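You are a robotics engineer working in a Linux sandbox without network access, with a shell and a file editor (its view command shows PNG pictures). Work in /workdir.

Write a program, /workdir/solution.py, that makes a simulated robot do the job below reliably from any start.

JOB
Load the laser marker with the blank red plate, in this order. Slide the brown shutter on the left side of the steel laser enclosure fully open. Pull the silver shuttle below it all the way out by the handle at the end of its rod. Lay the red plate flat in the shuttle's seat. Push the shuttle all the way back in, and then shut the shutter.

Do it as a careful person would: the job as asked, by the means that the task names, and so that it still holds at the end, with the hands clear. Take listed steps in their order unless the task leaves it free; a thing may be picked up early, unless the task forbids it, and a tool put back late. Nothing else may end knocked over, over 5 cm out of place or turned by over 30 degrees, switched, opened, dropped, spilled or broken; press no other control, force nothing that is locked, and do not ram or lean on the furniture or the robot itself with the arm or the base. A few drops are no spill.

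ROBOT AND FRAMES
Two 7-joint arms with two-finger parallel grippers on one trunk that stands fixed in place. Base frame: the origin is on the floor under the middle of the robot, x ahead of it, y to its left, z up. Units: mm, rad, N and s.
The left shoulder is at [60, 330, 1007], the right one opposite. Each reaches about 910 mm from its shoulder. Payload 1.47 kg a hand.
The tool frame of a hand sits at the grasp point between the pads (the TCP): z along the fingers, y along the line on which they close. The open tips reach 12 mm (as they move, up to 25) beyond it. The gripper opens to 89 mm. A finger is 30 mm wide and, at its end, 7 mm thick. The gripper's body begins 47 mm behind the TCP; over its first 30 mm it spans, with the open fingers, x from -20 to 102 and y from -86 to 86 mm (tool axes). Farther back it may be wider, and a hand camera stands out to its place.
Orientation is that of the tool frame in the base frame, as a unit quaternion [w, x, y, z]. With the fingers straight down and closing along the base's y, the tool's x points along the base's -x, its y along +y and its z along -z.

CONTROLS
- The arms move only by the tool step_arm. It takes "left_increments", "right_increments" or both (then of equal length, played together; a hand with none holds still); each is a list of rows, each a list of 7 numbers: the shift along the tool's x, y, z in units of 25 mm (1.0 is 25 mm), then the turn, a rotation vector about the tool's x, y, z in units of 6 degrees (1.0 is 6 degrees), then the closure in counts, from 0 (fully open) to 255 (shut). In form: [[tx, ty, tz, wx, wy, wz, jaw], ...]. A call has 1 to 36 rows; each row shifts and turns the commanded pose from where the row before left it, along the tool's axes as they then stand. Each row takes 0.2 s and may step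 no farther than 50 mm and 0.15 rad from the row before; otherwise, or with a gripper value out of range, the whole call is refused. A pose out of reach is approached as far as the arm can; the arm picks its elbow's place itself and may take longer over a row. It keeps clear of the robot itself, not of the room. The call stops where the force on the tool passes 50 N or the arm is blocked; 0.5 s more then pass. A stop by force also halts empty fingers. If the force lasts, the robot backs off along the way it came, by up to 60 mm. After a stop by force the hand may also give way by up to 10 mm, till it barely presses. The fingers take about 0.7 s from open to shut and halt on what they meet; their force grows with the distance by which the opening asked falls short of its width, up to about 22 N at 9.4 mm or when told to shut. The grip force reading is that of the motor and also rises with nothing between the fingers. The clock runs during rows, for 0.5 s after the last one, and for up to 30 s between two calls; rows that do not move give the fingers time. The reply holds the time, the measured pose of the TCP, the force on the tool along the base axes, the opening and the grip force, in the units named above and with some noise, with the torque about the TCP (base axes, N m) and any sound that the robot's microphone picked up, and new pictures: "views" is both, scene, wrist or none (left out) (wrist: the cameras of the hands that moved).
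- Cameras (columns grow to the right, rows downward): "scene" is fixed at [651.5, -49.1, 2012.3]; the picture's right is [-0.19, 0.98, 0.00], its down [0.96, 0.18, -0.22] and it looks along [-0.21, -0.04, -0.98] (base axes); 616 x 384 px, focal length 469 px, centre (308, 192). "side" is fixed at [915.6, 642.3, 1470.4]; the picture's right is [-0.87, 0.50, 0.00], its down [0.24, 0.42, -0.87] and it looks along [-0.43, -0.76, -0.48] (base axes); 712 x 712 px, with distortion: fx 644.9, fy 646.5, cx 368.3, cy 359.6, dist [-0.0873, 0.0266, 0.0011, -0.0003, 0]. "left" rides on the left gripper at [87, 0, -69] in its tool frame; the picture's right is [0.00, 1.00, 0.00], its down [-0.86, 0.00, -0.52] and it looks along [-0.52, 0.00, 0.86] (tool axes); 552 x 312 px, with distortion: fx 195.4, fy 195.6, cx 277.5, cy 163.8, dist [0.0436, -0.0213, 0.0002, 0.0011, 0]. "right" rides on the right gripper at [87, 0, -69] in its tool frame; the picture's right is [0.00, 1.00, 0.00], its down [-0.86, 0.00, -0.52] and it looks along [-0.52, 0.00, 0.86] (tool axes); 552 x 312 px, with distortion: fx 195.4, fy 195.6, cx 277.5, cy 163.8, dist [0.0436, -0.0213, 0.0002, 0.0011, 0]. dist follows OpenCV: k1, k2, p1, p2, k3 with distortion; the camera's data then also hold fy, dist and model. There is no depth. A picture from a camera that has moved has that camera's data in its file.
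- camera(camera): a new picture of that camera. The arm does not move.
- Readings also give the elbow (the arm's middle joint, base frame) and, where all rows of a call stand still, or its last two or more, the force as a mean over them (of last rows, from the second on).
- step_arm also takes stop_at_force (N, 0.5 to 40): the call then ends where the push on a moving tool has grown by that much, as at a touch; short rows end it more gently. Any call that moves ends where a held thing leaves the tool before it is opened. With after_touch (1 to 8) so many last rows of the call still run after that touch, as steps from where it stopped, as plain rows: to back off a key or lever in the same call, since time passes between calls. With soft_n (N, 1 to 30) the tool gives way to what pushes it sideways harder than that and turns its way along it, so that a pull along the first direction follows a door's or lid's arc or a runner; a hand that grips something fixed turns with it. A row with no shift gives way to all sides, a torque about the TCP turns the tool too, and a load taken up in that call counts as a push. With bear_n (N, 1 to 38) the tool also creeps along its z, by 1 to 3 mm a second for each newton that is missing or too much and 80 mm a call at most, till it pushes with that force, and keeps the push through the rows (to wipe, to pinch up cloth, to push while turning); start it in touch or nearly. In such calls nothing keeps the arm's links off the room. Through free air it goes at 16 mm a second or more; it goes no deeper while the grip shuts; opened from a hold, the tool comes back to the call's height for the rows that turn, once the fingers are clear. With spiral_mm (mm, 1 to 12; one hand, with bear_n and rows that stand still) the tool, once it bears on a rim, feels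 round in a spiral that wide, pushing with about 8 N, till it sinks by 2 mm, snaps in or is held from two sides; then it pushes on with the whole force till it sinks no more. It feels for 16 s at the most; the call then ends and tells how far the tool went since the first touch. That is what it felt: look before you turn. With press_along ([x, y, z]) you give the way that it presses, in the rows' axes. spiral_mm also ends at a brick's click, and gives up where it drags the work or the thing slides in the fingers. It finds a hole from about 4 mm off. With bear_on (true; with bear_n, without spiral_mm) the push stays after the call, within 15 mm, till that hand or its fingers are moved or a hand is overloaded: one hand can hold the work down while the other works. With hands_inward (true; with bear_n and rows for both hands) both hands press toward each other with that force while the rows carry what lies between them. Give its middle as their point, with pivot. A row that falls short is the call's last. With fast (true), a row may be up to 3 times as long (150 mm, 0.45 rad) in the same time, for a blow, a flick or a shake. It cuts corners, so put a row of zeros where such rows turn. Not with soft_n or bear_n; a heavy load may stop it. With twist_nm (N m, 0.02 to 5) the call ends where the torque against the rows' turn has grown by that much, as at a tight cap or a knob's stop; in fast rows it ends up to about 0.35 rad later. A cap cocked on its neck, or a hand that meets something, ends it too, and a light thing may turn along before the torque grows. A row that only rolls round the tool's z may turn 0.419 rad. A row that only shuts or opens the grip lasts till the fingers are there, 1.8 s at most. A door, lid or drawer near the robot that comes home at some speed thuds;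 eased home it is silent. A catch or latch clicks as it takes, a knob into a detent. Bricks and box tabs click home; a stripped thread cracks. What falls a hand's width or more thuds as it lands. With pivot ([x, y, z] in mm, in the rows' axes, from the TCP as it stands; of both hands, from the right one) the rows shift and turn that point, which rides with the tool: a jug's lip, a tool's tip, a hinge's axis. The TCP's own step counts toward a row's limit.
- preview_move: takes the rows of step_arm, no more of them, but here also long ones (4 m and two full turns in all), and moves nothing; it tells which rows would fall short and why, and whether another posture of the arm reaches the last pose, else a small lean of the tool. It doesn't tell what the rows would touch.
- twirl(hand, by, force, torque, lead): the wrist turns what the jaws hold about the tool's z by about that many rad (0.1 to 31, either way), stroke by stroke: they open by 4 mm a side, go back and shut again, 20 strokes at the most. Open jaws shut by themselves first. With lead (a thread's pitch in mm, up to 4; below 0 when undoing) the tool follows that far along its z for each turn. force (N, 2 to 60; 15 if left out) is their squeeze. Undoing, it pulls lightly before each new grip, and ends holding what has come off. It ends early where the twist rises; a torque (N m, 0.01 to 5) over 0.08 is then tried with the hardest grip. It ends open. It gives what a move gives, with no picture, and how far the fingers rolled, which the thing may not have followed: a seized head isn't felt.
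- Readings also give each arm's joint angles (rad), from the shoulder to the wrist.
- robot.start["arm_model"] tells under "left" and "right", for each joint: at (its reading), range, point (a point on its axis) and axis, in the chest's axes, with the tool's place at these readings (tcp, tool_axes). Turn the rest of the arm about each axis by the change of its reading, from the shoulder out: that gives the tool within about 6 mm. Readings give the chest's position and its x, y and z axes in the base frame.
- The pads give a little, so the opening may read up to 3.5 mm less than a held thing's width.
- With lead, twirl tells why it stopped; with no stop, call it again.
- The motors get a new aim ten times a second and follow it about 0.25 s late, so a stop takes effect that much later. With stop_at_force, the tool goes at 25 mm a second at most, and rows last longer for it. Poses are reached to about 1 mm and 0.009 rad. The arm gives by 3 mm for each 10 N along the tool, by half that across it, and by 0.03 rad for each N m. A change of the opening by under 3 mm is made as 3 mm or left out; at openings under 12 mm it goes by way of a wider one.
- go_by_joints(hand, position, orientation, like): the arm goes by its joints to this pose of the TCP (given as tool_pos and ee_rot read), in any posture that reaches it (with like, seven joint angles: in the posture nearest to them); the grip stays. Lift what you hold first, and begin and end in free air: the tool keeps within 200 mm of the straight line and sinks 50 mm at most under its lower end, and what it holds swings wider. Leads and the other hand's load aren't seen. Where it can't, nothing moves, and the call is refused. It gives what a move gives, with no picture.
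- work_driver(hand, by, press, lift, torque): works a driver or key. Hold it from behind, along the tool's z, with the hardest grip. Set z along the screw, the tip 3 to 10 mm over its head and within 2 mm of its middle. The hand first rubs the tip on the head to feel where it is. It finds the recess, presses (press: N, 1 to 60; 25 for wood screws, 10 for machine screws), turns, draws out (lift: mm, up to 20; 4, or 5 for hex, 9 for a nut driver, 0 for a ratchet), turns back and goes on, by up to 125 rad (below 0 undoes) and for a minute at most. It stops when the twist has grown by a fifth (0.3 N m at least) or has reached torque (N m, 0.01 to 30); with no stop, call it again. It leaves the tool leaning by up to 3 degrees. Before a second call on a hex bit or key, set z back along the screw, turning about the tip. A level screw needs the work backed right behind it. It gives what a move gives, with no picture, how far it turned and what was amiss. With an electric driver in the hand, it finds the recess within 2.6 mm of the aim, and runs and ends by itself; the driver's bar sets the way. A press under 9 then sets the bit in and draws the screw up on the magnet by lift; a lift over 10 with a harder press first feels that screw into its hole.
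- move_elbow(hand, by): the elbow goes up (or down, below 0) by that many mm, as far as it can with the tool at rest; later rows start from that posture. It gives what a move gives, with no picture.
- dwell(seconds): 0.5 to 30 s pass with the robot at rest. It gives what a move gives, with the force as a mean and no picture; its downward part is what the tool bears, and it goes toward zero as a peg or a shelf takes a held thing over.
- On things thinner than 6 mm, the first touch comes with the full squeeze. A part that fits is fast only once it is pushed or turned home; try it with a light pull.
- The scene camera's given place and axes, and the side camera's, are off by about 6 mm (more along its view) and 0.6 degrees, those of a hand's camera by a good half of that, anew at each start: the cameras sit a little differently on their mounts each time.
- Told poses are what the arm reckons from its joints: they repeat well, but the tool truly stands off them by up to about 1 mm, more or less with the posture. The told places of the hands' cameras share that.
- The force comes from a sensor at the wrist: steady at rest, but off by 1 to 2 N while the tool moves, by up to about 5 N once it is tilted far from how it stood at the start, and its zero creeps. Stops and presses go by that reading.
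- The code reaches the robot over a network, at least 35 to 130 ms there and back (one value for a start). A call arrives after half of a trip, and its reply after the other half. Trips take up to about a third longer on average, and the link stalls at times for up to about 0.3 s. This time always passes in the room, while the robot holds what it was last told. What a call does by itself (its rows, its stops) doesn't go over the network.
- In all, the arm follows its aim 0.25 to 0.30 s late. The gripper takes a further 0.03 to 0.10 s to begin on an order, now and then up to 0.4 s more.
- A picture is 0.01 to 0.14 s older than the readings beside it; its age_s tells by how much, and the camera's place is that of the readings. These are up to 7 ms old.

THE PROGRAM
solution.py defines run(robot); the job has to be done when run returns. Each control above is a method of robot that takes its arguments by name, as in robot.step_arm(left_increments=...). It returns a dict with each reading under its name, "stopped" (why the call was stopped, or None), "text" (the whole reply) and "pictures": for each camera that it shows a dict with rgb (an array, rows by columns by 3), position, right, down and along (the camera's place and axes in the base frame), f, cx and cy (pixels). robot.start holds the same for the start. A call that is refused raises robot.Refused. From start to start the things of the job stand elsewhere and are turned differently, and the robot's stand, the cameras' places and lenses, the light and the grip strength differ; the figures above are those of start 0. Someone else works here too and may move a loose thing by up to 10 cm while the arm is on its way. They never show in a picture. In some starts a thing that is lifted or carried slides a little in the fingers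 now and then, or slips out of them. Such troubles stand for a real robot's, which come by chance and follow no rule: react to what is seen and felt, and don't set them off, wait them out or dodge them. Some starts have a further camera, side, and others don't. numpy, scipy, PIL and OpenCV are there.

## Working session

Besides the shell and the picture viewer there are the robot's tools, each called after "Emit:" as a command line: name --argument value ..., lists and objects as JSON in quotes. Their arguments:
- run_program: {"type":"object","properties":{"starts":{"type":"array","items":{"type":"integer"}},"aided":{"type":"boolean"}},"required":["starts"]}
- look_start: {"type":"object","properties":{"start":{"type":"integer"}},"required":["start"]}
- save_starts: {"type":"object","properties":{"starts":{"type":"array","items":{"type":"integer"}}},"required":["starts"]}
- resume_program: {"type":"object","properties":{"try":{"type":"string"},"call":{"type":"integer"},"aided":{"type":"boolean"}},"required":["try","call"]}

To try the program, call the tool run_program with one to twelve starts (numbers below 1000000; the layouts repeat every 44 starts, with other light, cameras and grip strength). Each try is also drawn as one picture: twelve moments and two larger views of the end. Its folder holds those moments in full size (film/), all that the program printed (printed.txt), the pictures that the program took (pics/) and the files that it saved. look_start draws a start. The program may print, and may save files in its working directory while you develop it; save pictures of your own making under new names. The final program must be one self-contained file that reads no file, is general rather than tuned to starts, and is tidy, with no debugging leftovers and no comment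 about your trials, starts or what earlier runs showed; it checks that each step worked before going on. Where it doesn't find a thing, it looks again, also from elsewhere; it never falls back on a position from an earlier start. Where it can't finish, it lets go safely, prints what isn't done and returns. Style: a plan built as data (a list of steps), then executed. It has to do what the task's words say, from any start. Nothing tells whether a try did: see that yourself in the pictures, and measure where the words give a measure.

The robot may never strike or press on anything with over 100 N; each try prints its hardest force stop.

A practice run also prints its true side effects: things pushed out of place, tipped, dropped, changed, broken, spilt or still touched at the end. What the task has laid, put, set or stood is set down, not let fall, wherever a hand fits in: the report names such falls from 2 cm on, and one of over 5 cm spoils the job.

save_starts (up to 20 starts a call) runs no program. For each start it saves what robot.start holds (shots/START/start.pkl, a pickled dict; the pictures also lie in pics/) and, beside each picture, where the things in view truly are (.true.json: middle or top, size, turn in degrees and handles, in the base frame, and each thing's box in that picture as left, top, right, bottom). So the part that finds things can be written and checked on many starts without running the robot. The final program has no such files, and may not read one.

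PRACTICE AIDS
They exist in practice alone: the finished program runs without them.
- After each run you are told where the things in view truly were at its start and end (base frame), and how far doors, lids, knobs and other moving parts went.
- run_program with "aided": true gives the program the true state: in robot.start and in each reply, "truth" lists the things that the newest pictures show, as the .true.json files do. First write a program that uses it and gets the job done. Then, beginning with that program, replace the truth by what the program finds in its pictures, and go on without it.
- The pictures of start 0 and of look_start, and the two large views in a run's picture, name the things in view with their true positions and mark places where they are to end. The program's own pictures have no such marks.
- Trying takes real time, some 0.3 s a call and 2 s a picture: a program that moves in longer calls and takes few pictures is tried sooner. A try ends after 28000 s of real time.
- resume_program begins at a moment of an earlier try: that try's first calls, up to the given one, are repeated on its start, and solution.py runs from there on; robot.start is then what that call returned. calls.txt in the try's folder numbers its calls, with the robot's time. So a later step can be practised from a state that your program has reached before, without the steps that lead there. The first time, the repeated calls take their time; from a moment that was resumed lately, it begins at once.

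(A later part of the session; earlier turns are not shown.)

Emit:
run_program --starts '[1,2,7,10,21,34,41,43]' --aided true

```text
start 1: the program ran to its end; ended at 340 s after 192 calls; force stops 0; side effects: none; picture: runs/025_start1/film.png
truly, at the start (base frame, mm): laser shutter middle [614.0, -431.0, 999.0], slid to -0.0 (shut 0.0, open 100.0); marking shuttle middle [611.0, -484.0, 948.0], slid to 0.0 (shut 0.0, open 150.0); blank plate middle [524.0, 12.0, 901.0], turned 15.0 degrees; blank plate middle [610.0, 23.0, 901.0], turned -90.0 degrees; electric screwdriver middle [875.0, -119.0, 1102.0], turned -90.0 degrees
truly, at the end (base frame, mm): laser shutter middle [614.0, -431.0, 1098.0], slid to 99.5 (shut 0.0, open 100.0); marking shuttle middle [611.0, -484.0, 948.0], slid to 0.0 (shut 0.0, open 150.0); blank plate middle [572.0, -304.0, 907.0], turned 91.0 degrees; shuttle seat top [611.0, -520.0, 954.0], turned -90.0 degrees; blank plate middle [610.0, 23.0, 901.0], turned -90.0 degrees; electric screwdriver middle [875.0, -119.0, 1102.0], turned -90.0 degrees
truly, parts that move: laser shutter slides from 0 (shut) to 100 (open) mm: -0 at the start, -0 to 100 on the way, 99.5 at the end; marking shuttle slides from 0 (shut) to 150 (open) mm: 0 at the start, 0 to 150 on the way, 0 at the end
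find the laser marker
have the red plate within reach
slide the shutter fully open
pull the shuttle all the way out
lay the red plate flat in the seat
DROP at row 12.0 [-46.  77. 972.] after 1
  the plate left the fingers
  the fingers missed the plate
  a finger landed on something
  the fingers missed the plate
DROP at row 15.0 [-28.  53. 973.] after 4
  the plate left the fingers
  no hand can get at the plate
  no hand can get at the plate
  no hand can get at the plate
  no hand can get at the plate
  no hand can get at the plate
  no hand can get at the plate
  no hand can get at the plate
  no hand can get at the plate
  no hand can get at the plate
  no hand can get at the plate
  no hand can get at the plate
  no hand can get at the plate
  no hand can get at the plate
STUCK

start 2: the program ran to its end; ended at 408 s after 236 calls; force stops 0; side effects: none; picture: runs/025_start2/film.png
truly, at the start (base frame, mm): laser shutter middle [614.0, -331.0, 999.0], slid to -0.0 (shut 0.0, open 100.0); marking shuttle middle [611.0, -384.0, 948.0], slid to 0.0 (shut 0.0, open 150.0); blank plate middle [520.0, -105.0, 901.0], turned 173.0 degrees; blank plate middle [610.0, 159.0, 901.0], turned -90.0 degrees; electric screwdriver middle [875.0, -19.0, 1102.0], turned -90.0 degrees
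truly, at the end (base frame, mm): laser shutter middle [614.0, -331.0, 999.0], slid to -0.0 (shut 0.0, open 100.0); marking shuttle middle [611.0, -384.0, 948.0], slid to -0.0 (shut 0.0, open 150.0); blank plate middle [612.0, -421.0, 955.0], turned 90.0 degrees
truly, parts that move: laser shutter slides from 0 (shut) to 100 (open) mm: -0 at the start, -0 to 100 on the way, -0 at the end; marking shuttle slides from 0 (shut) to 150 (open) mm: 0 at the start, 0 to 150 on the way, -0 at the end
find the laser marker
have the red plate within reach
slide the shutter fully open
pull the shuttle all the way out
lay the red plate flat in the seat
DROP at row 11.7 [-46.  72. 972.] after 1
  the plate left the fingers
DROP at row 14.7 [-25.  50. 972.] after 1
  the plate left the fingers
  the fingers missed the plate
  the fingers missed the plate
DROP at row 17.7 [ -8.  28. 972.] after 3
  the plate left the fingers
push the shuttle all the way in
shut the shutter
take the hands clear
The laser marker is loaded.

start 7: the program ran to its end; ended at 937 s after 554 calls; force stops 0; side effects: none; picture: runs/025_start7/film.png
truly, at the start (base frame, mm): laser shutter middle [614.0, -431.0, 999.0], slid to -0.0 (shut 0.0, open 100.0); marking shuttle middle [611.0, -484.0, 948.0], slid to 0.0 (shut 0.0, open 150.0); blank plate middle [662.0, -39.0, 901.0], turned 14.0 degrees; blank plate middle [563.0, 90.0, 901.0], turned -90.0 degrees
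truly, at the end (base frame, mm): laser shutter middle [614.0, -431.0, 999.0], slid to -0.0 (shut 0.0, open 100.0); marking shuttle middle [611.0, -484.0, 948.0], slid to -0.0 (shut 0.0, open 150.0); blank plate middle [611.0, -520.0, 955.0], turned -88.0 degrees; shuttle seat top [611.0, -520.0, 954.0], turned -90.0 degrees
truly, parts that move: laser shutter slides from 0 (shut) to 100 (open) mm: -0 at the start, -0 to 100 on the way, -0 at the end; marking shuttle slides from 0 (shut) to 150 (open) mm: 0 at the start, 0 to 150 on the way, -0 at the end
find the laser marker
have the red plate within reach
slide the shutter fully open
pull the shuttle all the way out
lay the red plate flat in the seat
  the plate left the fingers
  the plate left the fingers
  the plate left the fingers
DROP at row 10.7 [-52.  80. 972.] after 4
  the plate left the fingers
  the fingers missed the plate
  the fingers missed the plate
  the fingers missed the plate
  the fingers missed the plate
  the fingers missed the plate
  the fingers missed the plate
  the plate left the fingers
DROP at row 13.7 [-36.  63. 973.] after 9
  the plate left the fingers
  the fingers missed the plate
  the fingers missed the plate
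  the plate left the fingers
  the plate left the fingers
  the plate left the fingers
DROP at row 16.7 [-14.  34. 972.] after 6
  the plate left the fingers
DROP at row 19.7 [ -5.  17. 972.] after 1
  the plate left the fingers
push the shuttle all the way in
shut the shutter
take the hands clear
The laser marker is loaded.

start 10: the program ran to its end; ended at 538 s after 312 calls; force stops 0; side effects: none; picture: runs/025_start10/film.png
truly, at the start (base frame, mm): laser shutter middle [564.0, -381.0, 999.0], slid to -0.0 (shut 0.0, open 100.0); marking shuttle middle [561.0, -434.0, 948.0], slid to 0.0 (shut 0.0, open 150.0); blank plate middle [509.0, -130.0, 901.0], turned 8.0 degrees
truly, at the end (base frame, mm): laser shutter middle [564.0, -381.0, 999.0], slid to -0.0 (shut 0.0, open 100.0); marking shuttle middle [561.0, -434.0, 948.0], slid to 0.0 (shut 0.0, open 150.0); blank plate middle [562.0, -469.0, 955.0], turned -88.0 degrees
truly, parts that move: laser shutter slides from 0 (shut) to 100 (open) mm: -0 at the start, -0 to 100 on the way, -0 at the end; marking shuttle slides from 0 (shut) to 150 (open) mm: 0 at the start, 0 to 150 on the way, 0 at the end
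find the laser marker
have the red plate within reach
slide the shutter fully open
pull the shuttle all the way out
lay the red plate flat in the seat
DROP at row 9.7 [-61.  93. 972.] after 1
  the plate left the fingers
DROP at row 12.7 [-43.  71. 971.] after 1
  the plate left the fingers
DROP at row 15.7 [-24.  49. 972.] after 1
  the plate left the fingers
  the fingers missed the plate
  the plate lies 3 mm from where it was expected
  the plate lies 8 mm from where it was expected
  the plate left the fingers
DROP at row 18.7 [ -7.  26. 970.] after 5
  the plate left the fingers
push the shuttle all the way in
shut the shutter
take the hands clear
The laser marker is loaded.

start 21: the program ran to its end; ended at 603 s after 357 calls; force stops 0; side effects: none; picture: runs/025_start21/film.png
truly, at the start (base frame, mm): laser shutter middle [714.0, -381.0, 999.0], slid to -0.0 (shut 0.0, open 100.0); marking shuttle middle [711.0, -434.0, 948.0], slid to 0.0 (shut 0.0, open 150.0); blank plate middle [619.0, -46.0, 901.0], turned -113.0 degrees; blank plate middle [639.0, 140.0, 901.0], turned -90.0 degrees
truly, at the end (base frame, mm): laser shutter middle [714.0, -381.0, 999.0], slid to -0.0 (shut 0.0, open 100.0); marking shuttle middle [711.0, -434.0, 948.0], slid to -0.0 (shut 0.0, open 150.0); blank plate middle [711.0, -470.0, 955.0], turned 93.0 degrees
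truly, parts that move: laser shutter slides from 0 (shut) to 100 (open) mm: -0 at the start, -0 to 100 on the way, -0 at the end; marking shuttle slides from 0 (shut) to 150 (open) mm: 0 at the start, 0 to 150 on the way, -0 at the end
find the laser marker
have the red plate within reach
slide the shutter fully open
pull the shuttle all the way out
lay the red plate flat in the seat
DROP at row 10.3 [-53.  83. 973.] after 1
  the plate left the fingers
DROP at row 13.3 [-35.  62. 971.] after 1
  the plate left the fingers
  the plate lies 4 mm from where it was expected
  the fingers missed the plate
DROP at row 16.3 [-20.  43. 973.] after 3
  the plate left the fingers
  the plate left the fingers
  the plate left the fingers
  the plate left the fingers
DROP at row 19.3 [ -3.  15. 971.] after 4
  the plate left the fingers
push the shuttle all the way in
shut the shutter
take the hands clear
The laser marker is loaded.

start 34: the program ran to its end; ended at 511 s after 300 calls; force stops 0; side effects: none; picture: runs/025_start34/film.png
truly, at the start (base frame, mm): laser shutter middle [714.0, -331.0, 999.0], slid to -0.0 (shut 0.0, open 100.0); marking shuttle middle [711.0, -384.0, 948.0], slid to 0.0 (shut 0.0, open 150.0); blank plate middle [651.0, -29.0, 901.0], turned -140.0 degrees; blank plate middle [603.0, 190.0, 901.0], turned -90.0 degrees
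truly, at the end (base frame, mm): laser shutter middle [714.0, -331.0, 999.0], slid to -0.0 (shut 0.0, open 100.0); marking shuttle middle [711.0, -384.0, 948.0], slid to -0.0 (shut 0.0, open 150.0); blank plate middle [711.0, -420.0, 955.0], turned 91.0 degrees
truly, parts that move: laser shutter slides from 0 (shut) to 100 (open) mm: -0 at the start, -0 to 100 on the way, -0 at the end; marking shuttle slides from 0 (shut) to 150 (open) mm: 0 at the start, 0 to 149.9 on the way, -0 at the end
find the laser marker
have the red plate within reach
slide the shutter fully open
pull the shuttle all the way out
lay the red plate flat in the seat
  the plate left the fingers
DROP at row 11.1 [-50.  75. 972.] after 2
  the plate left the fingers
  the fingers missed the plate
  the plate left the fingers
  the plate left the fingers
DROP at row 14.1 [-31.  53. 973.] after 4
  the plate left the fingers
  the fingers missed the plate
DROP at row 17.1 [-11.  30. 971.] after 2
  the plate left the fingers
push the shuttle all the way in
shut the shutter
take the hands clear
The laser marker is loaded.

start 41: the program ran to its end; ended at 353 s after 210 calls; force stops 0; side effects: none; picture: runs/025_start41/film.png
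truly, at the start (base frame, mm): laser shutter middle [564.0, -481.0, 999.0], slid to -0.0 (shut 0.0, open 100.0); marking shuttle middle [561.0, -534.0, 948.0], slid to 0.0 (shut 0.0, open 150.0); blank plate middle [511.0, -75.0, 901.0], turned -88.0 degrees; blank plate middle [653.0, 40.0, 901.0], turned -90.0 degrees
truly, at the end (base frame, mm): laser shutter middle [564.0, -481.0, 1098.0], slid to 99.4 (shut 0.0, open 100.0); marking shuttle middle [561.0, -534.0, 948.0], slid to -0.0 (shut 0.0, open 150.0); blank plate middle [522.0, -351.0, 907.0], turned 90.0 degrees; shuttle seat top [561.0, -570.0, 954.0], turned -90.0 degrees; electric screwdriver middle [825.0, -169.0, 1102.0], turned -90.0 degrees; blank plate middle [653.0, 40.0, 901.0], turned -90.0 degrees
truly, parts that move: laser shutter slides from 0 (shut) to 100 (open) mm: -0 at the start, -0 to 100 on the way, 99.4 at the end; marking shuttle slides from 0 (shut) to 150 (open) mm: 0 at the start, 0 to 150 on the way, -0 at the end
find the laser marker
have the red plate within reach
slide the shutter fully open
pull the shuttle all the way out
lay the red plate flat in the seat
DROP at row 10.0 [-55.  85. 972.] after 1
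  the plate left the fingers
DROP at row 13.0 [-42.  69. 972.] after 1
  the plate left the fingers
DROP at row 16.0 [-21.  45. 973.] after 1
  the plate left the fingers
  no hand can get at the plate
  the fingers missed the plate
  the fingers missed the plate
  no hand can get at the plate
  the plate lies 15 mm from where it was expected
  no hand can get at the plate
  no hand can get at the plate
  no hand can get at the plate
  no hand can get at the plate
  no hand can get at the plate
  no hand can get at the plate
  no hand can get at the plate
  no hand can get at the plate
STUCK

start 43: the program ran to its end; ended at 547 s after 323 calls; force stops 0; side effects: none; picture: runs/025_start43/film.png
truly, at the start (base frame, mm): laser shutter middle [664.0, -381.0, 999.0], slid to -0.0 (shut 0.0, open 100.0); marking shuttle middle [661.0, -434.0, 948.0], slid to 0.0 (shut 0.0, open 150.0); blank plate middle [635.0, -141.0, 901.0], turned 32.0 degrees
truly, at the end (base frame, mm): laser shutter middle [664.0, -381.0, 1098.0], slid to 99.4 (shut 0.0, open 100.0); marking shuttle middle [661.0, -434.0, 948.0], slid to -0.0 (shut 0.0, open 150.0); blank plate middle [621.0, -251.0, 907.0], turned -89.0 degrees; shuttle seat top [661.0, -470.0, 954.0], turned -90.0 degrees; electric screwdriver middle [925.0, -69.0, 1102.0], turned -90.0 degrees
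truly, parts that move: laser shutter slides from 0 (shut) to 100 (open) mm: -0 at the start, -0 to 100 on the way, 99.4 at the end; marking shuttle slides from 0 (shut) to 150 (open) mm: 0 at the start, 0 to 150 on the way, -0 at the end
find the laser marker
have the red plate within reach
slide the shutter fully open
pull the shuttle all the way out
lay the red plate flat in the seat
DROP at row 10.3 [-58.  87. 973.] after 1
  the plate left the fingers
  the fingers missed the plate
  the fingers missed the plate
  the plate lies 2 mm from where it was expected
  a finger landed on something
  the plate lies 4 mm from where it was expected
DROP at row 13.3 [-35.  60. 971.] after 6
  the plate left the fingers
DROP at row 16.3 [-16.  38. 972.] after 1
  the plate left the fingers
  the plate lies 0 mm from where it was expected
  the fingers missed the plate
  no hand can get at the plate
  the plate lies 4 mm from where it was expected
  no hand can get at the plate
  a finger landed on something
  no hand can get at the plate
  the plate lies 18 mm from where it was expected
  no hand can get at the plate
  the plate lies 15 mm from where it was expected
  no hand can get at the plate
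  no hand can get at the plate
  no hand can get at the plate
STUCK
```

```bash
cd /workdir && ls && wc -l src/*.py && cat build.sh && cat src/a_head.py
```

```text
b1.py
b2.py
ba.py
build.sh
dv.py
e1.py
e2.py
e3.py
e4.py
ed.py
he004.npy
lg.sh
mkres.py
parts
pics
rect.py
runs
sheet.py
shots
sm.sh
sol.py
solution.py
src
src_v1
src_v2
src_v3
start0
summ.py
summ2.py
summ3.py
t1.py
t10.py
t11.py
t12.py
t13.py
t14.py
t15.py
t16.py
t17.pkl
t17.py
t2.py
t3.py
t4.py
t5.py
t6.py
t7.py
t8.py
t9.py
v
vs.py
x1.py
x2.py
x3.py
xlib.py
xres.py
y1.py
y2.py
  126 src/a_head.py
  223 src/b_view.py
  130 src/c_arm.py
  283 src/d_move.py
  233 src/e_station.py
  490 src/f_plate.py
   49 src/g_plan.py
   64 src/z_dev.py
 1598 total
#!/bin/bash
cd /workdir
if [ "$1" = final ]; then cat src/[a-g]_*.py > solution.py; else cat src/[a-g]_*.py src/z_dev.py $1 > solution.py; fi
cat src/[a-g]_*.py > sol.py
python3 -c "import ast;ast.parse(open('solution.py').read())"
"""Load the laser marker with the blank red plate.

The job is the list PLAN at the end of this file. Poses are 4 x 4 matrices, in mm. Unless a name
says otherwise they are given in the station's frame: its origin is on the floor under the handle
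of the pushed-in shuttle, y is the way the shuttle is pulled, and z is up.
"""
import itertools
from collections import namedtuple
from functools import partial

import cv2
import numpy as np
from scipy.ndimage import map_coordinates
from scipy.optimize import least_squares
from scipy.spatial.transform import Rotation

# ---------------------------------------------------------------- the station's build

TABLE = 900.0
PLATE = np.array([110.0, 50.0, 3.0])
CORNERS = np.array([[1, 1, 0], [-1, 1, 0], [-1, -1, 0], [1, -1, 0]]) * PLATE / 2
SHUTTER_TRAVEL = 100.0
SHUTTER_GRIP = np.array([-14.0, -61.0, 1026.0])
SHUTTLE_TRAVEL = 150.0
SHUTTLE_GRIP = np.array([0.0, 2.0, 985.0])
SEAT = np.array([0.0, -29.0, 957.0])
SEAT_SIZE = np.array([114.0, 56.0])
MAT_BORDER = 94.0

# Parts of the table top as (x from, x to, y from, y to).
GREEN_PARTS = [(-265, 272, 90, 640), (165, 268, -98, 88), (-265, -115, -98, 88), (-400, -265, -200, 0)]
BARE_PARTS = [(-115, 165, -98, 88), (272, 400, -98, 640), (268, 400, -200, -98), (-400, -270, 120, 640),
              (-235, -140, 395, 585), (-150, 272, 640, 700)]

# Borders of the green covering as (x, y, x, y), with the green on their left.
GREEN_BORDERS = [(-113.6, -20, -113.6, 80), (163.5, 80, 163.5, -60), (190, -95.7, 260, -95.7),
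                 (266.5, -90, 266.5, 80), (-250, 94.4, 260, 94.4), (-125, 89.7, -250, 89.7),
                 (260, 89.7, 175, 89.7), (-261, 300, -261, 100)]

# What stands in the way, as (x from, x to, y from, y to, z from, z to).
FIXED_BOXES = [
    (-440, 900, -900, 1200, 800, TABLE),    # table
    (-210, 202, -400, -97, 900, 1152),      # enclosure
    (-190, 240, -305, -155, 1150, 1398),    # laser head
    (-102, -62, -100, -80, 900, 1150),      # shutter guides, the far one with its cable
    (62, 128, -100, -58, 900, 1125),
    (-80, 80, -100, -84, 1135, 1170),       # shutter catch
    (-14, 14, -100, 86, 900, 940),          # shuttle rail and its foot
    (-34, -14, 51, 70, 900, 908),
    (-68, -62, 1, 31, 900, 952),            # light barriers beside the rail
    (-87, -62, 1, 31, 900, 908),
    (52, 130, -60, 48, 900, 965),
    (-138, -104, -85, -20, 900, 965),
    (252, 276, 210, 234, 900, 1080),        # screwdriver and its stand
    (240, 400, 196, 248, 1080, 1400),
    (230, 350, 165, 285, 1078, 1148),
    (292, 900, -900, 1200, 900, 1080),      # the back of the bench
    (274, 292, 320, 640, 900, 915),
    (360, 900, -900, 1200, 900, 2000),
    (-240, -132, 393, 590, 900, 912),       # blue nest and its sensors
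    (-215, -135, 345, 395, 900, 950),
    (-215, -140, 590, 665, 900, 965),
    (-175, 300, 640, 1200, 900, 976),       # feed box
]
SHUTTER_BOXES = [(-29, 52, -97, -61, 1015, 1037)]
SHUTTLE_BOXES = [(-12, 12, -16, 12, 936, 995), (-7, 7, -115, 0, 940, 953), (-37, 37, -245, -112, 944, 957)]


class Failure(Exception):
    """A step could not be done."""


# ---------------------------------------------------------------- geometry

UP = np.array([0.0, 0.0, 1.0])
AHEAD = np.array([0.0, 1.0, 0.0])


def unit(v):
    v = np.asarray(v, float)
    return v / np.linalg.norm(v, axis=-1, keepdims=True)


def heading(angle):
    return np.array([np.cos(angle), np.sin(angle), 0.0])


def bearing(v):
    return np.arctan2(v[1], v[0])


COMPASS = [heading(angle) for angle in np.arange(2, 10) * np.pi / 4]


def pose(position=(0, 0, 0), rotvec=(0, 0, 0)):
    T = np.eye(4)
    T[:3, :3] = Rotation.from_rotvec(rotvec).as_matrix()
    T[:3, 3] = position
    return T


def tool_pose(position, fingers, camera_side):
    """The tool pose whose fingers point one way and whose camera is on the given side."""
    z = unit(fingers)
    y = unit(np.cross(z, camera_side))
    T = pose(position)
    T[:3, :3] = np.stack([np.cross(y, z), y, z], axis=1)
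    return T


def shifted(T, by):
    return pose(by) @ T


def apply(T, points):
    return np.asarray(points, float) @ T[:3, :3].T + T[:3, 3]


def inverse(T):
    return np.linalg.inv(T)


def rotvec_of(T):
    return Rotation.from_matrix(T[..., :3, :3]).as_rotvec()
```

```bash
cd /workdir && cat src/f_plate.py | sed -n 1,420p
```

```text
# ---------------------------------------------------------------- finding the plates

BENCH = (-440, 300, -100, 640)
SEARCH = [(-60, 200, TABLE), (-60, 420, TABLE), (0, 20, TABLE), (150, 250, TABLE), (-260, 100, TABLE)]
ON_TABLE = pose(UP * (TABLE + PLATE[2]))
LEVEL = [10, 10, 4, 0.004, 0.004, 0.2]
FREE = [10, 10, 6, 0.1, 0.1, 0.2]


def patch_on_table(view, mask, camera, within=BENCH):
    return coloured_patch(view, mask, inverse(ON_TABLE) @ camera, 640.0, 2.0, within)


def whole_plate(patch):
    """The pose of a patch on the table if it has a plate's size, else None."""
    if patch is None:
        return None
    box, lacking = box_round(patch)
    return ON_TABLE @ box if np.abs(lacking).max() < 10 else None


def note_blue_plate(cell, view, camera):
    found = whole_plate(patch_on_table(view, view.is_blue(), camera, (-130, 280, 90, 635)))
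    if found is not None:
        cell.blue_plate = found


def rests_on_table(plate):
    return abs(plate[2, 3] - ON_TABLE[2, 3]) < 12 and plate[2, 2] > 0.995


def locate_plate(view, camera, patch, expected):
    """The pose of the plate that casts a red patch, be it flat on the table or not; None if it is unclear."""
    box, lacking = box_round(patch)
    slack = [(-gap / 2, gap / 2) if gap > 8 else (0,) for gap in lacking]
    guesses = [ON_TABLE @ box @ pose([x, y, 0]) for x, y in itertools.product(*slack)]
    tries = [(guess, LEVEL, 2) for guess in [expected] * (expected is not None) + guesses if rests_on_table(guess)]
    tries += [(ON_TABLE @ T, FREE, 4) for T in poses_from_corners(patch, inverse(ON_TABLE) @ camera)]
    tries += [(expected, FREE, 3)] * (expected is not None)
    fits = []
    for guess, spread, sides in tries:
        plate, share = fit_plate(view, camera, guess, spread, sides)
        if plate is not None and apply(plate, CORNERS)[:, 2].min() > TABLE - 10:
            fits.append((share + 0.04 * (spread is LEVEL), plate))
    if not fits:
        return None
    plate = max(fits, key=lambda fit: fit[0])[1]
    sight = camera[:3, 2] / camera[2, 2]
    if rests_on_table(plate):
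        return pose(plate[:3, 3] + sight * (ON_TABLE - plate)[2, 3], UP * bearing(plate[:, 0]))
    return shifted(plate, sight * max(TABLE + 1 - apply(plate, CORNERS)[:, 2].min(), 0))


def see_plate(cell, arm, expected=None):
    """Look for the red plate from where the hand is. Notes its pose, or else a hint if some of it shows."""
    view, camera = arm.look()
    note_blue_plate(cell, view, camera)
    patch = patch_on_table(view, view.is_red(), camera)
    cell.plate = None
    if patch is not None:
        cell.plate_hint = np.r_[patch.mean(axis=0), TABLE]
        cell.plate = locate_plate(view, camera, patch, expected)


def viewpoints(cell, target):
    """Arms and tool poses from which a hand's camera has a clear view of a point, the nearest first."""
    options = []
    for arm in cell.arms:
        outward = unit((target - arm.shoulder()) * [1, 1, 0])
        poses = [tool_pose(target, lean * outward - UP, side) @ pose(back) for lean in (0, 0.35, 0.8)
                 for back in ((-15, 0, -120), (40, 0, -130), (-15, 0, -200)) for side in COMPASS]
        q, room = arm.assess(poses, opening=OPEN)
        for T, posture in zip(np.array(poses)[room > 20], q[room > 20]):
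            sight_line = np.linspace(apply(T, CAMERA), target, 12)[:8]
            cost = np.abs(posture - arm.read("joint angles")).max() + 4 * (1 + T[2, 2]) + (T[2, 3] - TABLE) / 200
            options.append((cost + 3 * (cell.distance(sight_line).min() < 20) + (arm is not cell.worker), arm, T))
    return [option[1:] for option in sorted(options, key=lambda option: option[0])]


def examine(cell, target, side=None):
    """Look for the plate at a point with a hand's camera, from another side than the given one."""
    for arm, T in viewpoints(cell, target):
        if side is None or T[:3, 0] @ side < 0.5:
            make_way_for(arm)
            arm.travel(T)
            arm.grip(OPEN)
            see_plate(cell, arm)
            return T[:3, 0]
    return None


def find_plate(cell):
    """Find the red plate: near where it was last seen, with the fixed cameras, or by searching the bench."""
    for name in cell.fixed_cameras() if cell.plate_hint is None else []:
        view = cell.look(name)
        camera = inverse(cell.station) @ view.pose
        if cell.blue_plate is None:
            note_blue_plate(cell, view, camera)
        patch = patch_on_table(view, view.is_red(), camera)
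        rough = whole_plate(patch)
        if rough is not None and cell.distance(apply(rough, Outline.rectangle(PLATE - 20).points + UP)).min() > 0:
            cell.plate = rough
            return
        if patch is not None:
            cell.plate_hint = np.r_[patch.mean(axis=0), TABLE]
    for target in [cell.plate_hint] * (cell.plate_hint is not None) + SEARCH:
        side = None
        for _ in range(3):
            cell.plate_hint = None
            side = examine(cell, np.array(target, float), side)
            if cell.plate is not None:
                return
            if cell.plate_hint is None:
                break
            target = cell.plate_hint
    cell.plate_hint = None
    raise Failure("the red plate is not in sight")


# ---------------------------------------------------------------- handling the plate

NEAR = 8.0
RAKE = 60.0
SLANT = 0.7
HANDY_SPOT = np.array([-110.0, 200.0, TABLE])
LOADING_GRIPS = [(end, 0, offset) for end in (1, -1) for offset in (22, 32)]
RELAY_GRIPS = [(end, lean, offset) for end in (1, -1) for lean in (0, -10, 10, -20, 20, 30, 40, 50)
               for offset in (0, -18, 18, -32, 32, 44, 55)]


def seen_from_end(plate, end):
    return plate if end > 0 else plate @ pose(rotvec=UP * np.pi)


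def pinch_pose(plate, grip):
    """The tool pose that pinches a plate across its width, with the fingertips level with its underside.

    A grip is the end that the camera is at, the degrees by which the fingers lean toward that end,
    and how far toward it they touch.
    """
    end, lean, offset = grip
    T = tool_pose((0, 0, 0), (np.sin(np.radians(lean)), 0, -np.cos(np.radians(lean))), (1, 0, 0))
    lowest = apply(T, [-FINGER_HALF * np.sign(lean), 0, tip_length(PLATE[1])])
    return seen_from_end(plate, end) @ shifted(T, [offset, 0, -PLATE[2]] - lowest)


def hover(arm, T):
    """The pose from which the hand comes down to one at the table, or to one at the shuttle."""
    if T[2, 3] > SEAT[2] + 10:
        return shifted(T, 17 * UP + 8 * AHEAD)
    return shifted(T, 38 * UP + 16 * unit((arm.shoulder() - T[:3, 3]) * [1, 1, 0]))


def effort(arm, poses, opening, shuttle=None):
    """How awkward it is to work at each pose; infinite where it cannot be done, or was tried too often."""
    poses = np.array(poses)
    touching = (poses[:, 2, 3] < TABLE + 40) | (opening == 0)
    q, room = arm.assess([shifted(T, UP * NEAR * lift) for T, lift in zip(poses, touching)], opening, None, shuttle)
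    tries = sum((np.abs((poses - T)[:, :3] * [40, 40, 40, 1]).max(axis=(1, 2)) < 7 for T in arm.tried), 0)
    cost = (40 * np.maximum(0.9 - q[:, 3], 0) + 30 * np.maximum(np.abs(q[:, 6]) - 2.4, 0)
            + 8 * np.abs(q[:, 4]) + 10 * tries + np.where((room > 4) & (tries < 2), 0, np.inf))
    fit = np.flatnonzero(np.isfinite(cost))
    if len(fit):
        cost[fit] += np.maximum(40 - arm.room(q[fit], NO_HAND, shuttle), 0)
        room = arm.assess([hover(arm, T) for T in poses[fit]], opening, None, shuttle)[1]
        cost[fit] += np.where(room > 10, np.maximum(30 - room, 0), np.inf)
    return cost


def loading_effort(cell, plates):
    """For each plate pose and each loading grip, the effort to take it once the shuttle is out."""
    poses = [pinch_pose(plate, grip) for plate in plates for grip in LOADING_GRIPS]
    cost = effort(cell.worker, poses, PINCH_OPENING, shuttle=SHUTTLE_TRAVEL)
    cost += [4 * (1 - T[:3, 0] @ heading(np.pi / 2 + SLANT)) for T in poses]
    return cost.reshape(len(plates), -1) + [0.3 * grip[2] for grip in LOADING_GRIPS]


def plate_is_in_reach(cell):
    return cell.plate is not None and np.isfinite(loading_effort(cell, [cell.plate]).min())


def relay_pinches(cell):
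    """The ways in which either arm can pinch the plate where it lies, the easiest first."""
    options = []
    for arm in cell.arms:
        cost = effort(arm, [pinch_pose(cell.plate, grip) for grip in RELAY_GRIPS], PINCH_OPENING)
        options += [(c + abs(grip[1]) + 0.3 * abs(grip[2]) + 8 * (arm is not cell.worker), arm, grip)
                    for c, grip in zip(cost, RELAY_GRIPS) if np.isfinite(c)]
    return [option[1:] for option in sorted(options, key=lambda option: option[0])]


def lowering_pose(spot, held):
    """The tool pose that lays a held plate on a spot, or brings it as low as the table lets the hand go."""
    T, hand = spot @ inverse(held), hand_spheres(PLATE[1])
    return shifted(T, UP * max(TABLE - (apply(T, hand[:, :3])[:, 2] - hand[:, 3]).min(), 0))


def handover_spot(cell, arm, held, start):
    """Where an arm can set the plate down, if possible so that the working hand can load it; None if nowhere."""
    spots = [pose((x, y, TABLE + PLATE[2]), UP * np.radians(yaw))
             for x in range(-180, 61, 40) for y in range(170, 411, 40) for yaw in range(0, 360, 30)]
    rim = Outline.rectangle(PLATE + 40, 15, 0).points + UP * 6
    spots = [spot for spot, room in zip(spots, cell.distance(np.array([apply(spot, rim) for spot in spots])))
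             if room.min() > 4]
    over_spot = inverse(ON_TABLE) @ lowering_pose(ON_TABLE, held)
    cost = effort(arm, [spot @ over_spot for spot in spots], PINCH_OPENING)
    spots, cost = [spot for spot, c in zip(spots, cost) if np.isfinite(c)], cost[np.isfinite(cost)]
    if not spots:
        return None
    cost += 2 * np.minimum(loading_effort(cell, spots).min(axis=1), 500)
    cost += [0.03 * np.linalg.norm((spot - start)[:3, 3]) + 4 * abs(rotvec_of(inverse(start) @ spot)[2])
             + 0.08 * np.linalg.norm(spot[:3, 3] - HANDY_SPOT) for spot in spots]
    return spots[np.argmin(cost)]


def come_down_on(cell, arm, work_pose):
    """Bring the hand just above work_pose(plate), correcting it by sight on the way. Gives that pose."""
    goal = work_pose(cell.plate)
    arm.tried.append(goal)
    cell.shuttle_jogged |= cell.plate[1, 3] < MAT_BORDER + PLATE[1]
    make_way_for(arm)
    arm.travel(hover(arm, goal))
    for looks in range(4):
        expected, cell.plate_hint = cell.plate, cell.plate[:3, 3]
        see_plate(cell, arm, expected)
        if cell.plate is None:
            raise Failure("the plate is not where it was")
        cell.plate = seen_from_end(cell.plate, cell.plate[:3, 0] @ expected[:3, 0])
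        goal, before = work_pose(cell.plate), goal
        moved = np.linalg.norm((goal - before)[:3, 3])
        if moved > 40 or arm.assess([shifted(goal, UP * NEAR)], arm.opening)[1][0] < 3:
            break
        if moved > 8:
            arm.travel(hover(arm, goal))
        arm.move(shifted(goal, UP * NEAR), stop_at_force=6)
        if looks and moved < 2 + 2 * looks:
            return goal
    raise Failure(f"the plate lies {moved:.0f} mm from where it was expected")


def pick_plate(cell, arm, grip):
    arm.grip(PINCH_OPENING)
    goal = come_down_on(cell, arm, lambda plate: pinch_pose(plate, grip))
    growth = (tip_length(PLATE[1]) - tip_length(PINCH_OPENING)) * -goal[2, 2]
    touched = arm.feel(shifted(goal, -UP * (growth + 5)), 2)
    if (arm.tool() - goal)[2, 3] > 2:
        raise Failure("a finger landed on something")
    arm.move(shifted(arm.aimed(), UP * (growth - 0.8 if touched else growth + 3)))
    plate, cell.plate = cell.plate, None
    if abs(arm.grip(0) - PLATE[1]) > 4:
        raise Failure("the fingers missed the plate")
    arm.held = inverse(goal) @ seen_from_end(plate, grip[0])
    arm.move(shifted(goal, UP * NEAR), pace=3)
    arm.withdraw([(hover(arm, goal) - arm.aimed())[:3, 3]] + [14 * UP + 80 * way for way in COMPASS])
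    see_held_plate(arm)


def see_held_plate(arm):
    """Measure how the plate sits in the fingers."""
    view, camera = arm.look()
    camera = inverse(arm.tool()) @ camera
    patch = coloured_patch(view, view.is_red(), inverse(arm.held) @ camera, 200.0, 1.0)
    if patch is not None:
        slid = pose([box_round(patch)[0][0, 3], 0, 0])
        for guess in [slid] + poses_from_corners(patch, inverse(arm.held) @ camera):
            held = fit_plate(view, camera, arm.held @ guess, FREE, 3)[0]
            if held is not None:
                arm.held = seen_from_end(held, held[:3, 0] @ arm.held[:3, 0])
                return True
    return False


def set_down(arm, goal, opening):
    """Lower the held plate from just above its place until something bears it, and let go."""
    arm.feel(shifted(goal, -UP * 5), 2, pace=0.8)
    if (arm.tool() - goal)[2, 3] > 3:
        arm.feel(shifted(goal, -UP * 2), 6, pace=0.8)
    arm.cell.plate_hint = (arm.tool() @ arm.held)[:3, 3]
    arm.grip(opening)
    arm.move(shifted(arm.aimed(), UP * NEAR), pace=4)


def put_plate_aside(cell):
    """If a hand holds the plate, set it down on the table within the working hand's reach."""
    arm = cell.holder()
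    if arm is None:
        return
    spot = handover_spot(cell, arm, arm.held, arm.tool() @ arm.held)
    if spot is None:
        let_go(cell)
        return
    arm.travel(hover(arm, lowering_pose(spot, arm.held)))
    see_held_plate(arm)
    goal = lowering_pose(spot, arm.held)
    arm.move(shifted(goal, UP * NEAR), stop_at_force=8)
    set_down(arm, goal, PINCH_OPENING)
    arm.move(hover(arm, goal))
    see_plate(cell, arm, spot)


def let_go(cell):
    """If a hand holds the plate, lower it onto whatever is below, and open."""
    arm = cell.holder()
    if arm is not None:
        arm.feel(shifted(arm.aimed(), UP * (TABLE - arm.aimed()[2, 3])), 3, pace=3)
        set_down(arm, arm.aimed(), PINCH_OPENING)


# ---------------------------------------------------------------- sliding the plate

def fingertip_pose(point, lean, toward):
    """The pose with the lowest edge of the shut fingertips at a point, the fingers leaning toward a bearing."""
    T = tool_pose((0, 0, 0), heading(toward) * np.sin(lean) - UP * np.cos(lean), heading(toward))
    return shifted(T, point - apply(T, [-FINGER_HALF * (lean > 0), 0, tip_length(0)]))


def rake_pose(plate, stroke):
    """The pose with the shut fingertips just outside an edge of the plate.

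    A stroke is the edge's quarter, where along it the fingers are, their lean, and which way they lean.
    """
    quarter, offset, lean, toward = stroke
    edge = plate @ pose(rotvec=UP * quarter * np.pi / 2)
    outside = (10 if lean else 10 + FINGER_HALF) * heading(bearing(edge[:, 0]))
    return fingertip_pose(apply(edge, [PLATE[quarter % 2] / 2, offset, -PLATE[2]]) + outside, lean, toward)


def best_rake(cell, least_gain):
    """The arm, stroke and shift that bring the plate nearest to the handy spot; or None."""
    middle = apply(cell.plate, Outline.rectangle(PLATE - 16).points)
    to_go = HANDY_SPOT - cell.plate[:3, 3]
    slides = []
    for quarter, length in itertools.product(range(4), (RAKE, RAKE / 2)):
        normal = heading(bearing((cell.plate @ pose(rotvec=UP * quarter * np.pi / 2))[:, 0]))
        shift = -length * normal
        gain = np.linalg.norm(to_go) - np.linalg.norm(to_go - shift)
        if gain > least_gain and (cell.distance(middle + shift) < 1).sum() <= (cell.distance(middle) < 1).sum():
            slides.append((gain, quarter, normal, shift))
    for _, quarter, normal, shift in sorted(slides, key=lambda slide: -slide[0]):
        options = []
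        for arm in cell.arms:
            outward = unit((cell.plate[:3, 3] - arm.shoulder()) * [1, 1, 0])
            ways = [normal, normal + outward] if normal @ outward > 0.2 else [normal, -normal, outward]
            strokes = [(quarter, offset, np.radians(lean), bearing(way))
                       for offset in ((-42, -30, -15, 0, 15, 30, 42) if quarter % 2 else (-15, 0, 15))
                       for lean in (0, 15, 30, 40, 47, 54, 60) for way in ways]
            poses = [rake_pose(cell.plate, stroke) for stroke in strokes]
            cost = sum(effort(arm, [shifted(T, share * shift) for T in poses], 0) for share in (0, 0.5, 1)) / 2
            options += [(c + np.degrees(s[2]) + 0.5 * abs(s[1]) + 10 * (arm is cell.worker), arm, s)
                        for c, s in zip(cost, strokes) if np.isfinite(c)]
        if options:
            return (*min(options, key=lambda option: option[0])[1:], shift)
    return None


def slide_plate(cell, arm, start_pose, end_pose):
    """Set the shut fingertips down at start_pose(plate), and draw them to end_pose(plate), bearing down lightly."""
    arm.grip(0)
    start = come_down_on(cell, arm, start_pose)
    end, cell.plate = end_pose(cell.plate), None
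    touched = arm.feel(shifted(start, -UP * 8), 2)
    end = shifted(end, UP * (arm.aimed() - end)[2, 3])
    bearing_down = dict(bear_n=4, press_along=(-arm.aim[2, :3]).tolist()) if touched else {}
    arm.follow(arm.line(end, 3) + [cell.station @ end] * 2, stop_at_force=10, **bearing_down)
    arm.aim = arm.told()
    lowest = arm.aimed()
    arm.move(shifted(lowest, 16 * UP + 2 * unit((start - end)[:3, 3] * [1, 1, 0])), pace=6, stop_at_force=10)
    arm.move(hover(arm, lowest))


def rake_plate(cell, arm, stroke, shift):
    slide_plate(cell, arm, lambda plate: rake_pose(plate, stroke),
                lambda plate: shifted(rake_pose(plate, stroke), shift))
    see_plate(cell, arm)


def bring_plate_near(cell):
    """Unless the working hand can get at the plate where it lies, move it toward where it can."""
    put_plate_aside(cell)
    if cell.plate is None:
        find_plate(cell)
    if plate_is_in_reach(cell) or lies_on_tray(cell):
        return
    for arm, grip in relay_pinches(cell)[:6]:
        start = seen_from_end(cell.plate, grip[0])
        spot = handover_spot(cell, arm, inverse(pinch_pose(cell.plate, grip)) @ start, start)
        if spot is not None and np.isfinite(loading_effort(cell, [spot]).min()):
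            pick_plate(cell, arm, grip)
            put_plate_aside(cell)
            return
    rake = best_rake(cell, 5)
    if rake is None and cell.shuttle > 0 and not lies_on_shuttle(cell):
        slide_shuttle(cell, 0.0)
        return
    rake = rake or best_rake(cell, -RAKE / 2 * (cell.plate[1, 3] > MAT_BORDER))
    if rake is None:
        cell.plate_hint, cell.plate = cell.plate[:3, 3], None
        raise Failure("no hand can get at the plate")
    rake_plate(cell, *rake)


# ---------------------------------------------------------------- laying the plate in the seat

# Offsets and turns from the seat: low over the mat, up, in at a slant past the handle, and straight.
# A plate that slips then has little way to fall, and cannot lodge alongside the rail.
WAY_IN = [((-115, 185, -22), SLANT), ((-90, 155, 15), SLANT), ((-12, 62, 15), SLANT), ((-2, 36, 14), SLANT / 2),
          ((0, 12, 13), 0), ((0, 0, 7), 0)]


def lies_on_shuttle(cell):
    return cell.shuttle == SHUTTLE_TRAVEL and cell.plate[2, 3] > SEAT[2] - 10


def lies_on_tray(cell):
    """Whether the plate lies about level, with its middle over the seat or its rim."""
    return (lies_on_shuttle(cell) and cell.plate[2, 2] > 0.98
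            and (np.abs(cell.plate[:2, 3] - SEAT[:2]) < SEAT_SIZE[::-1] / 2).all())


def lies_in_seat(cell):
```

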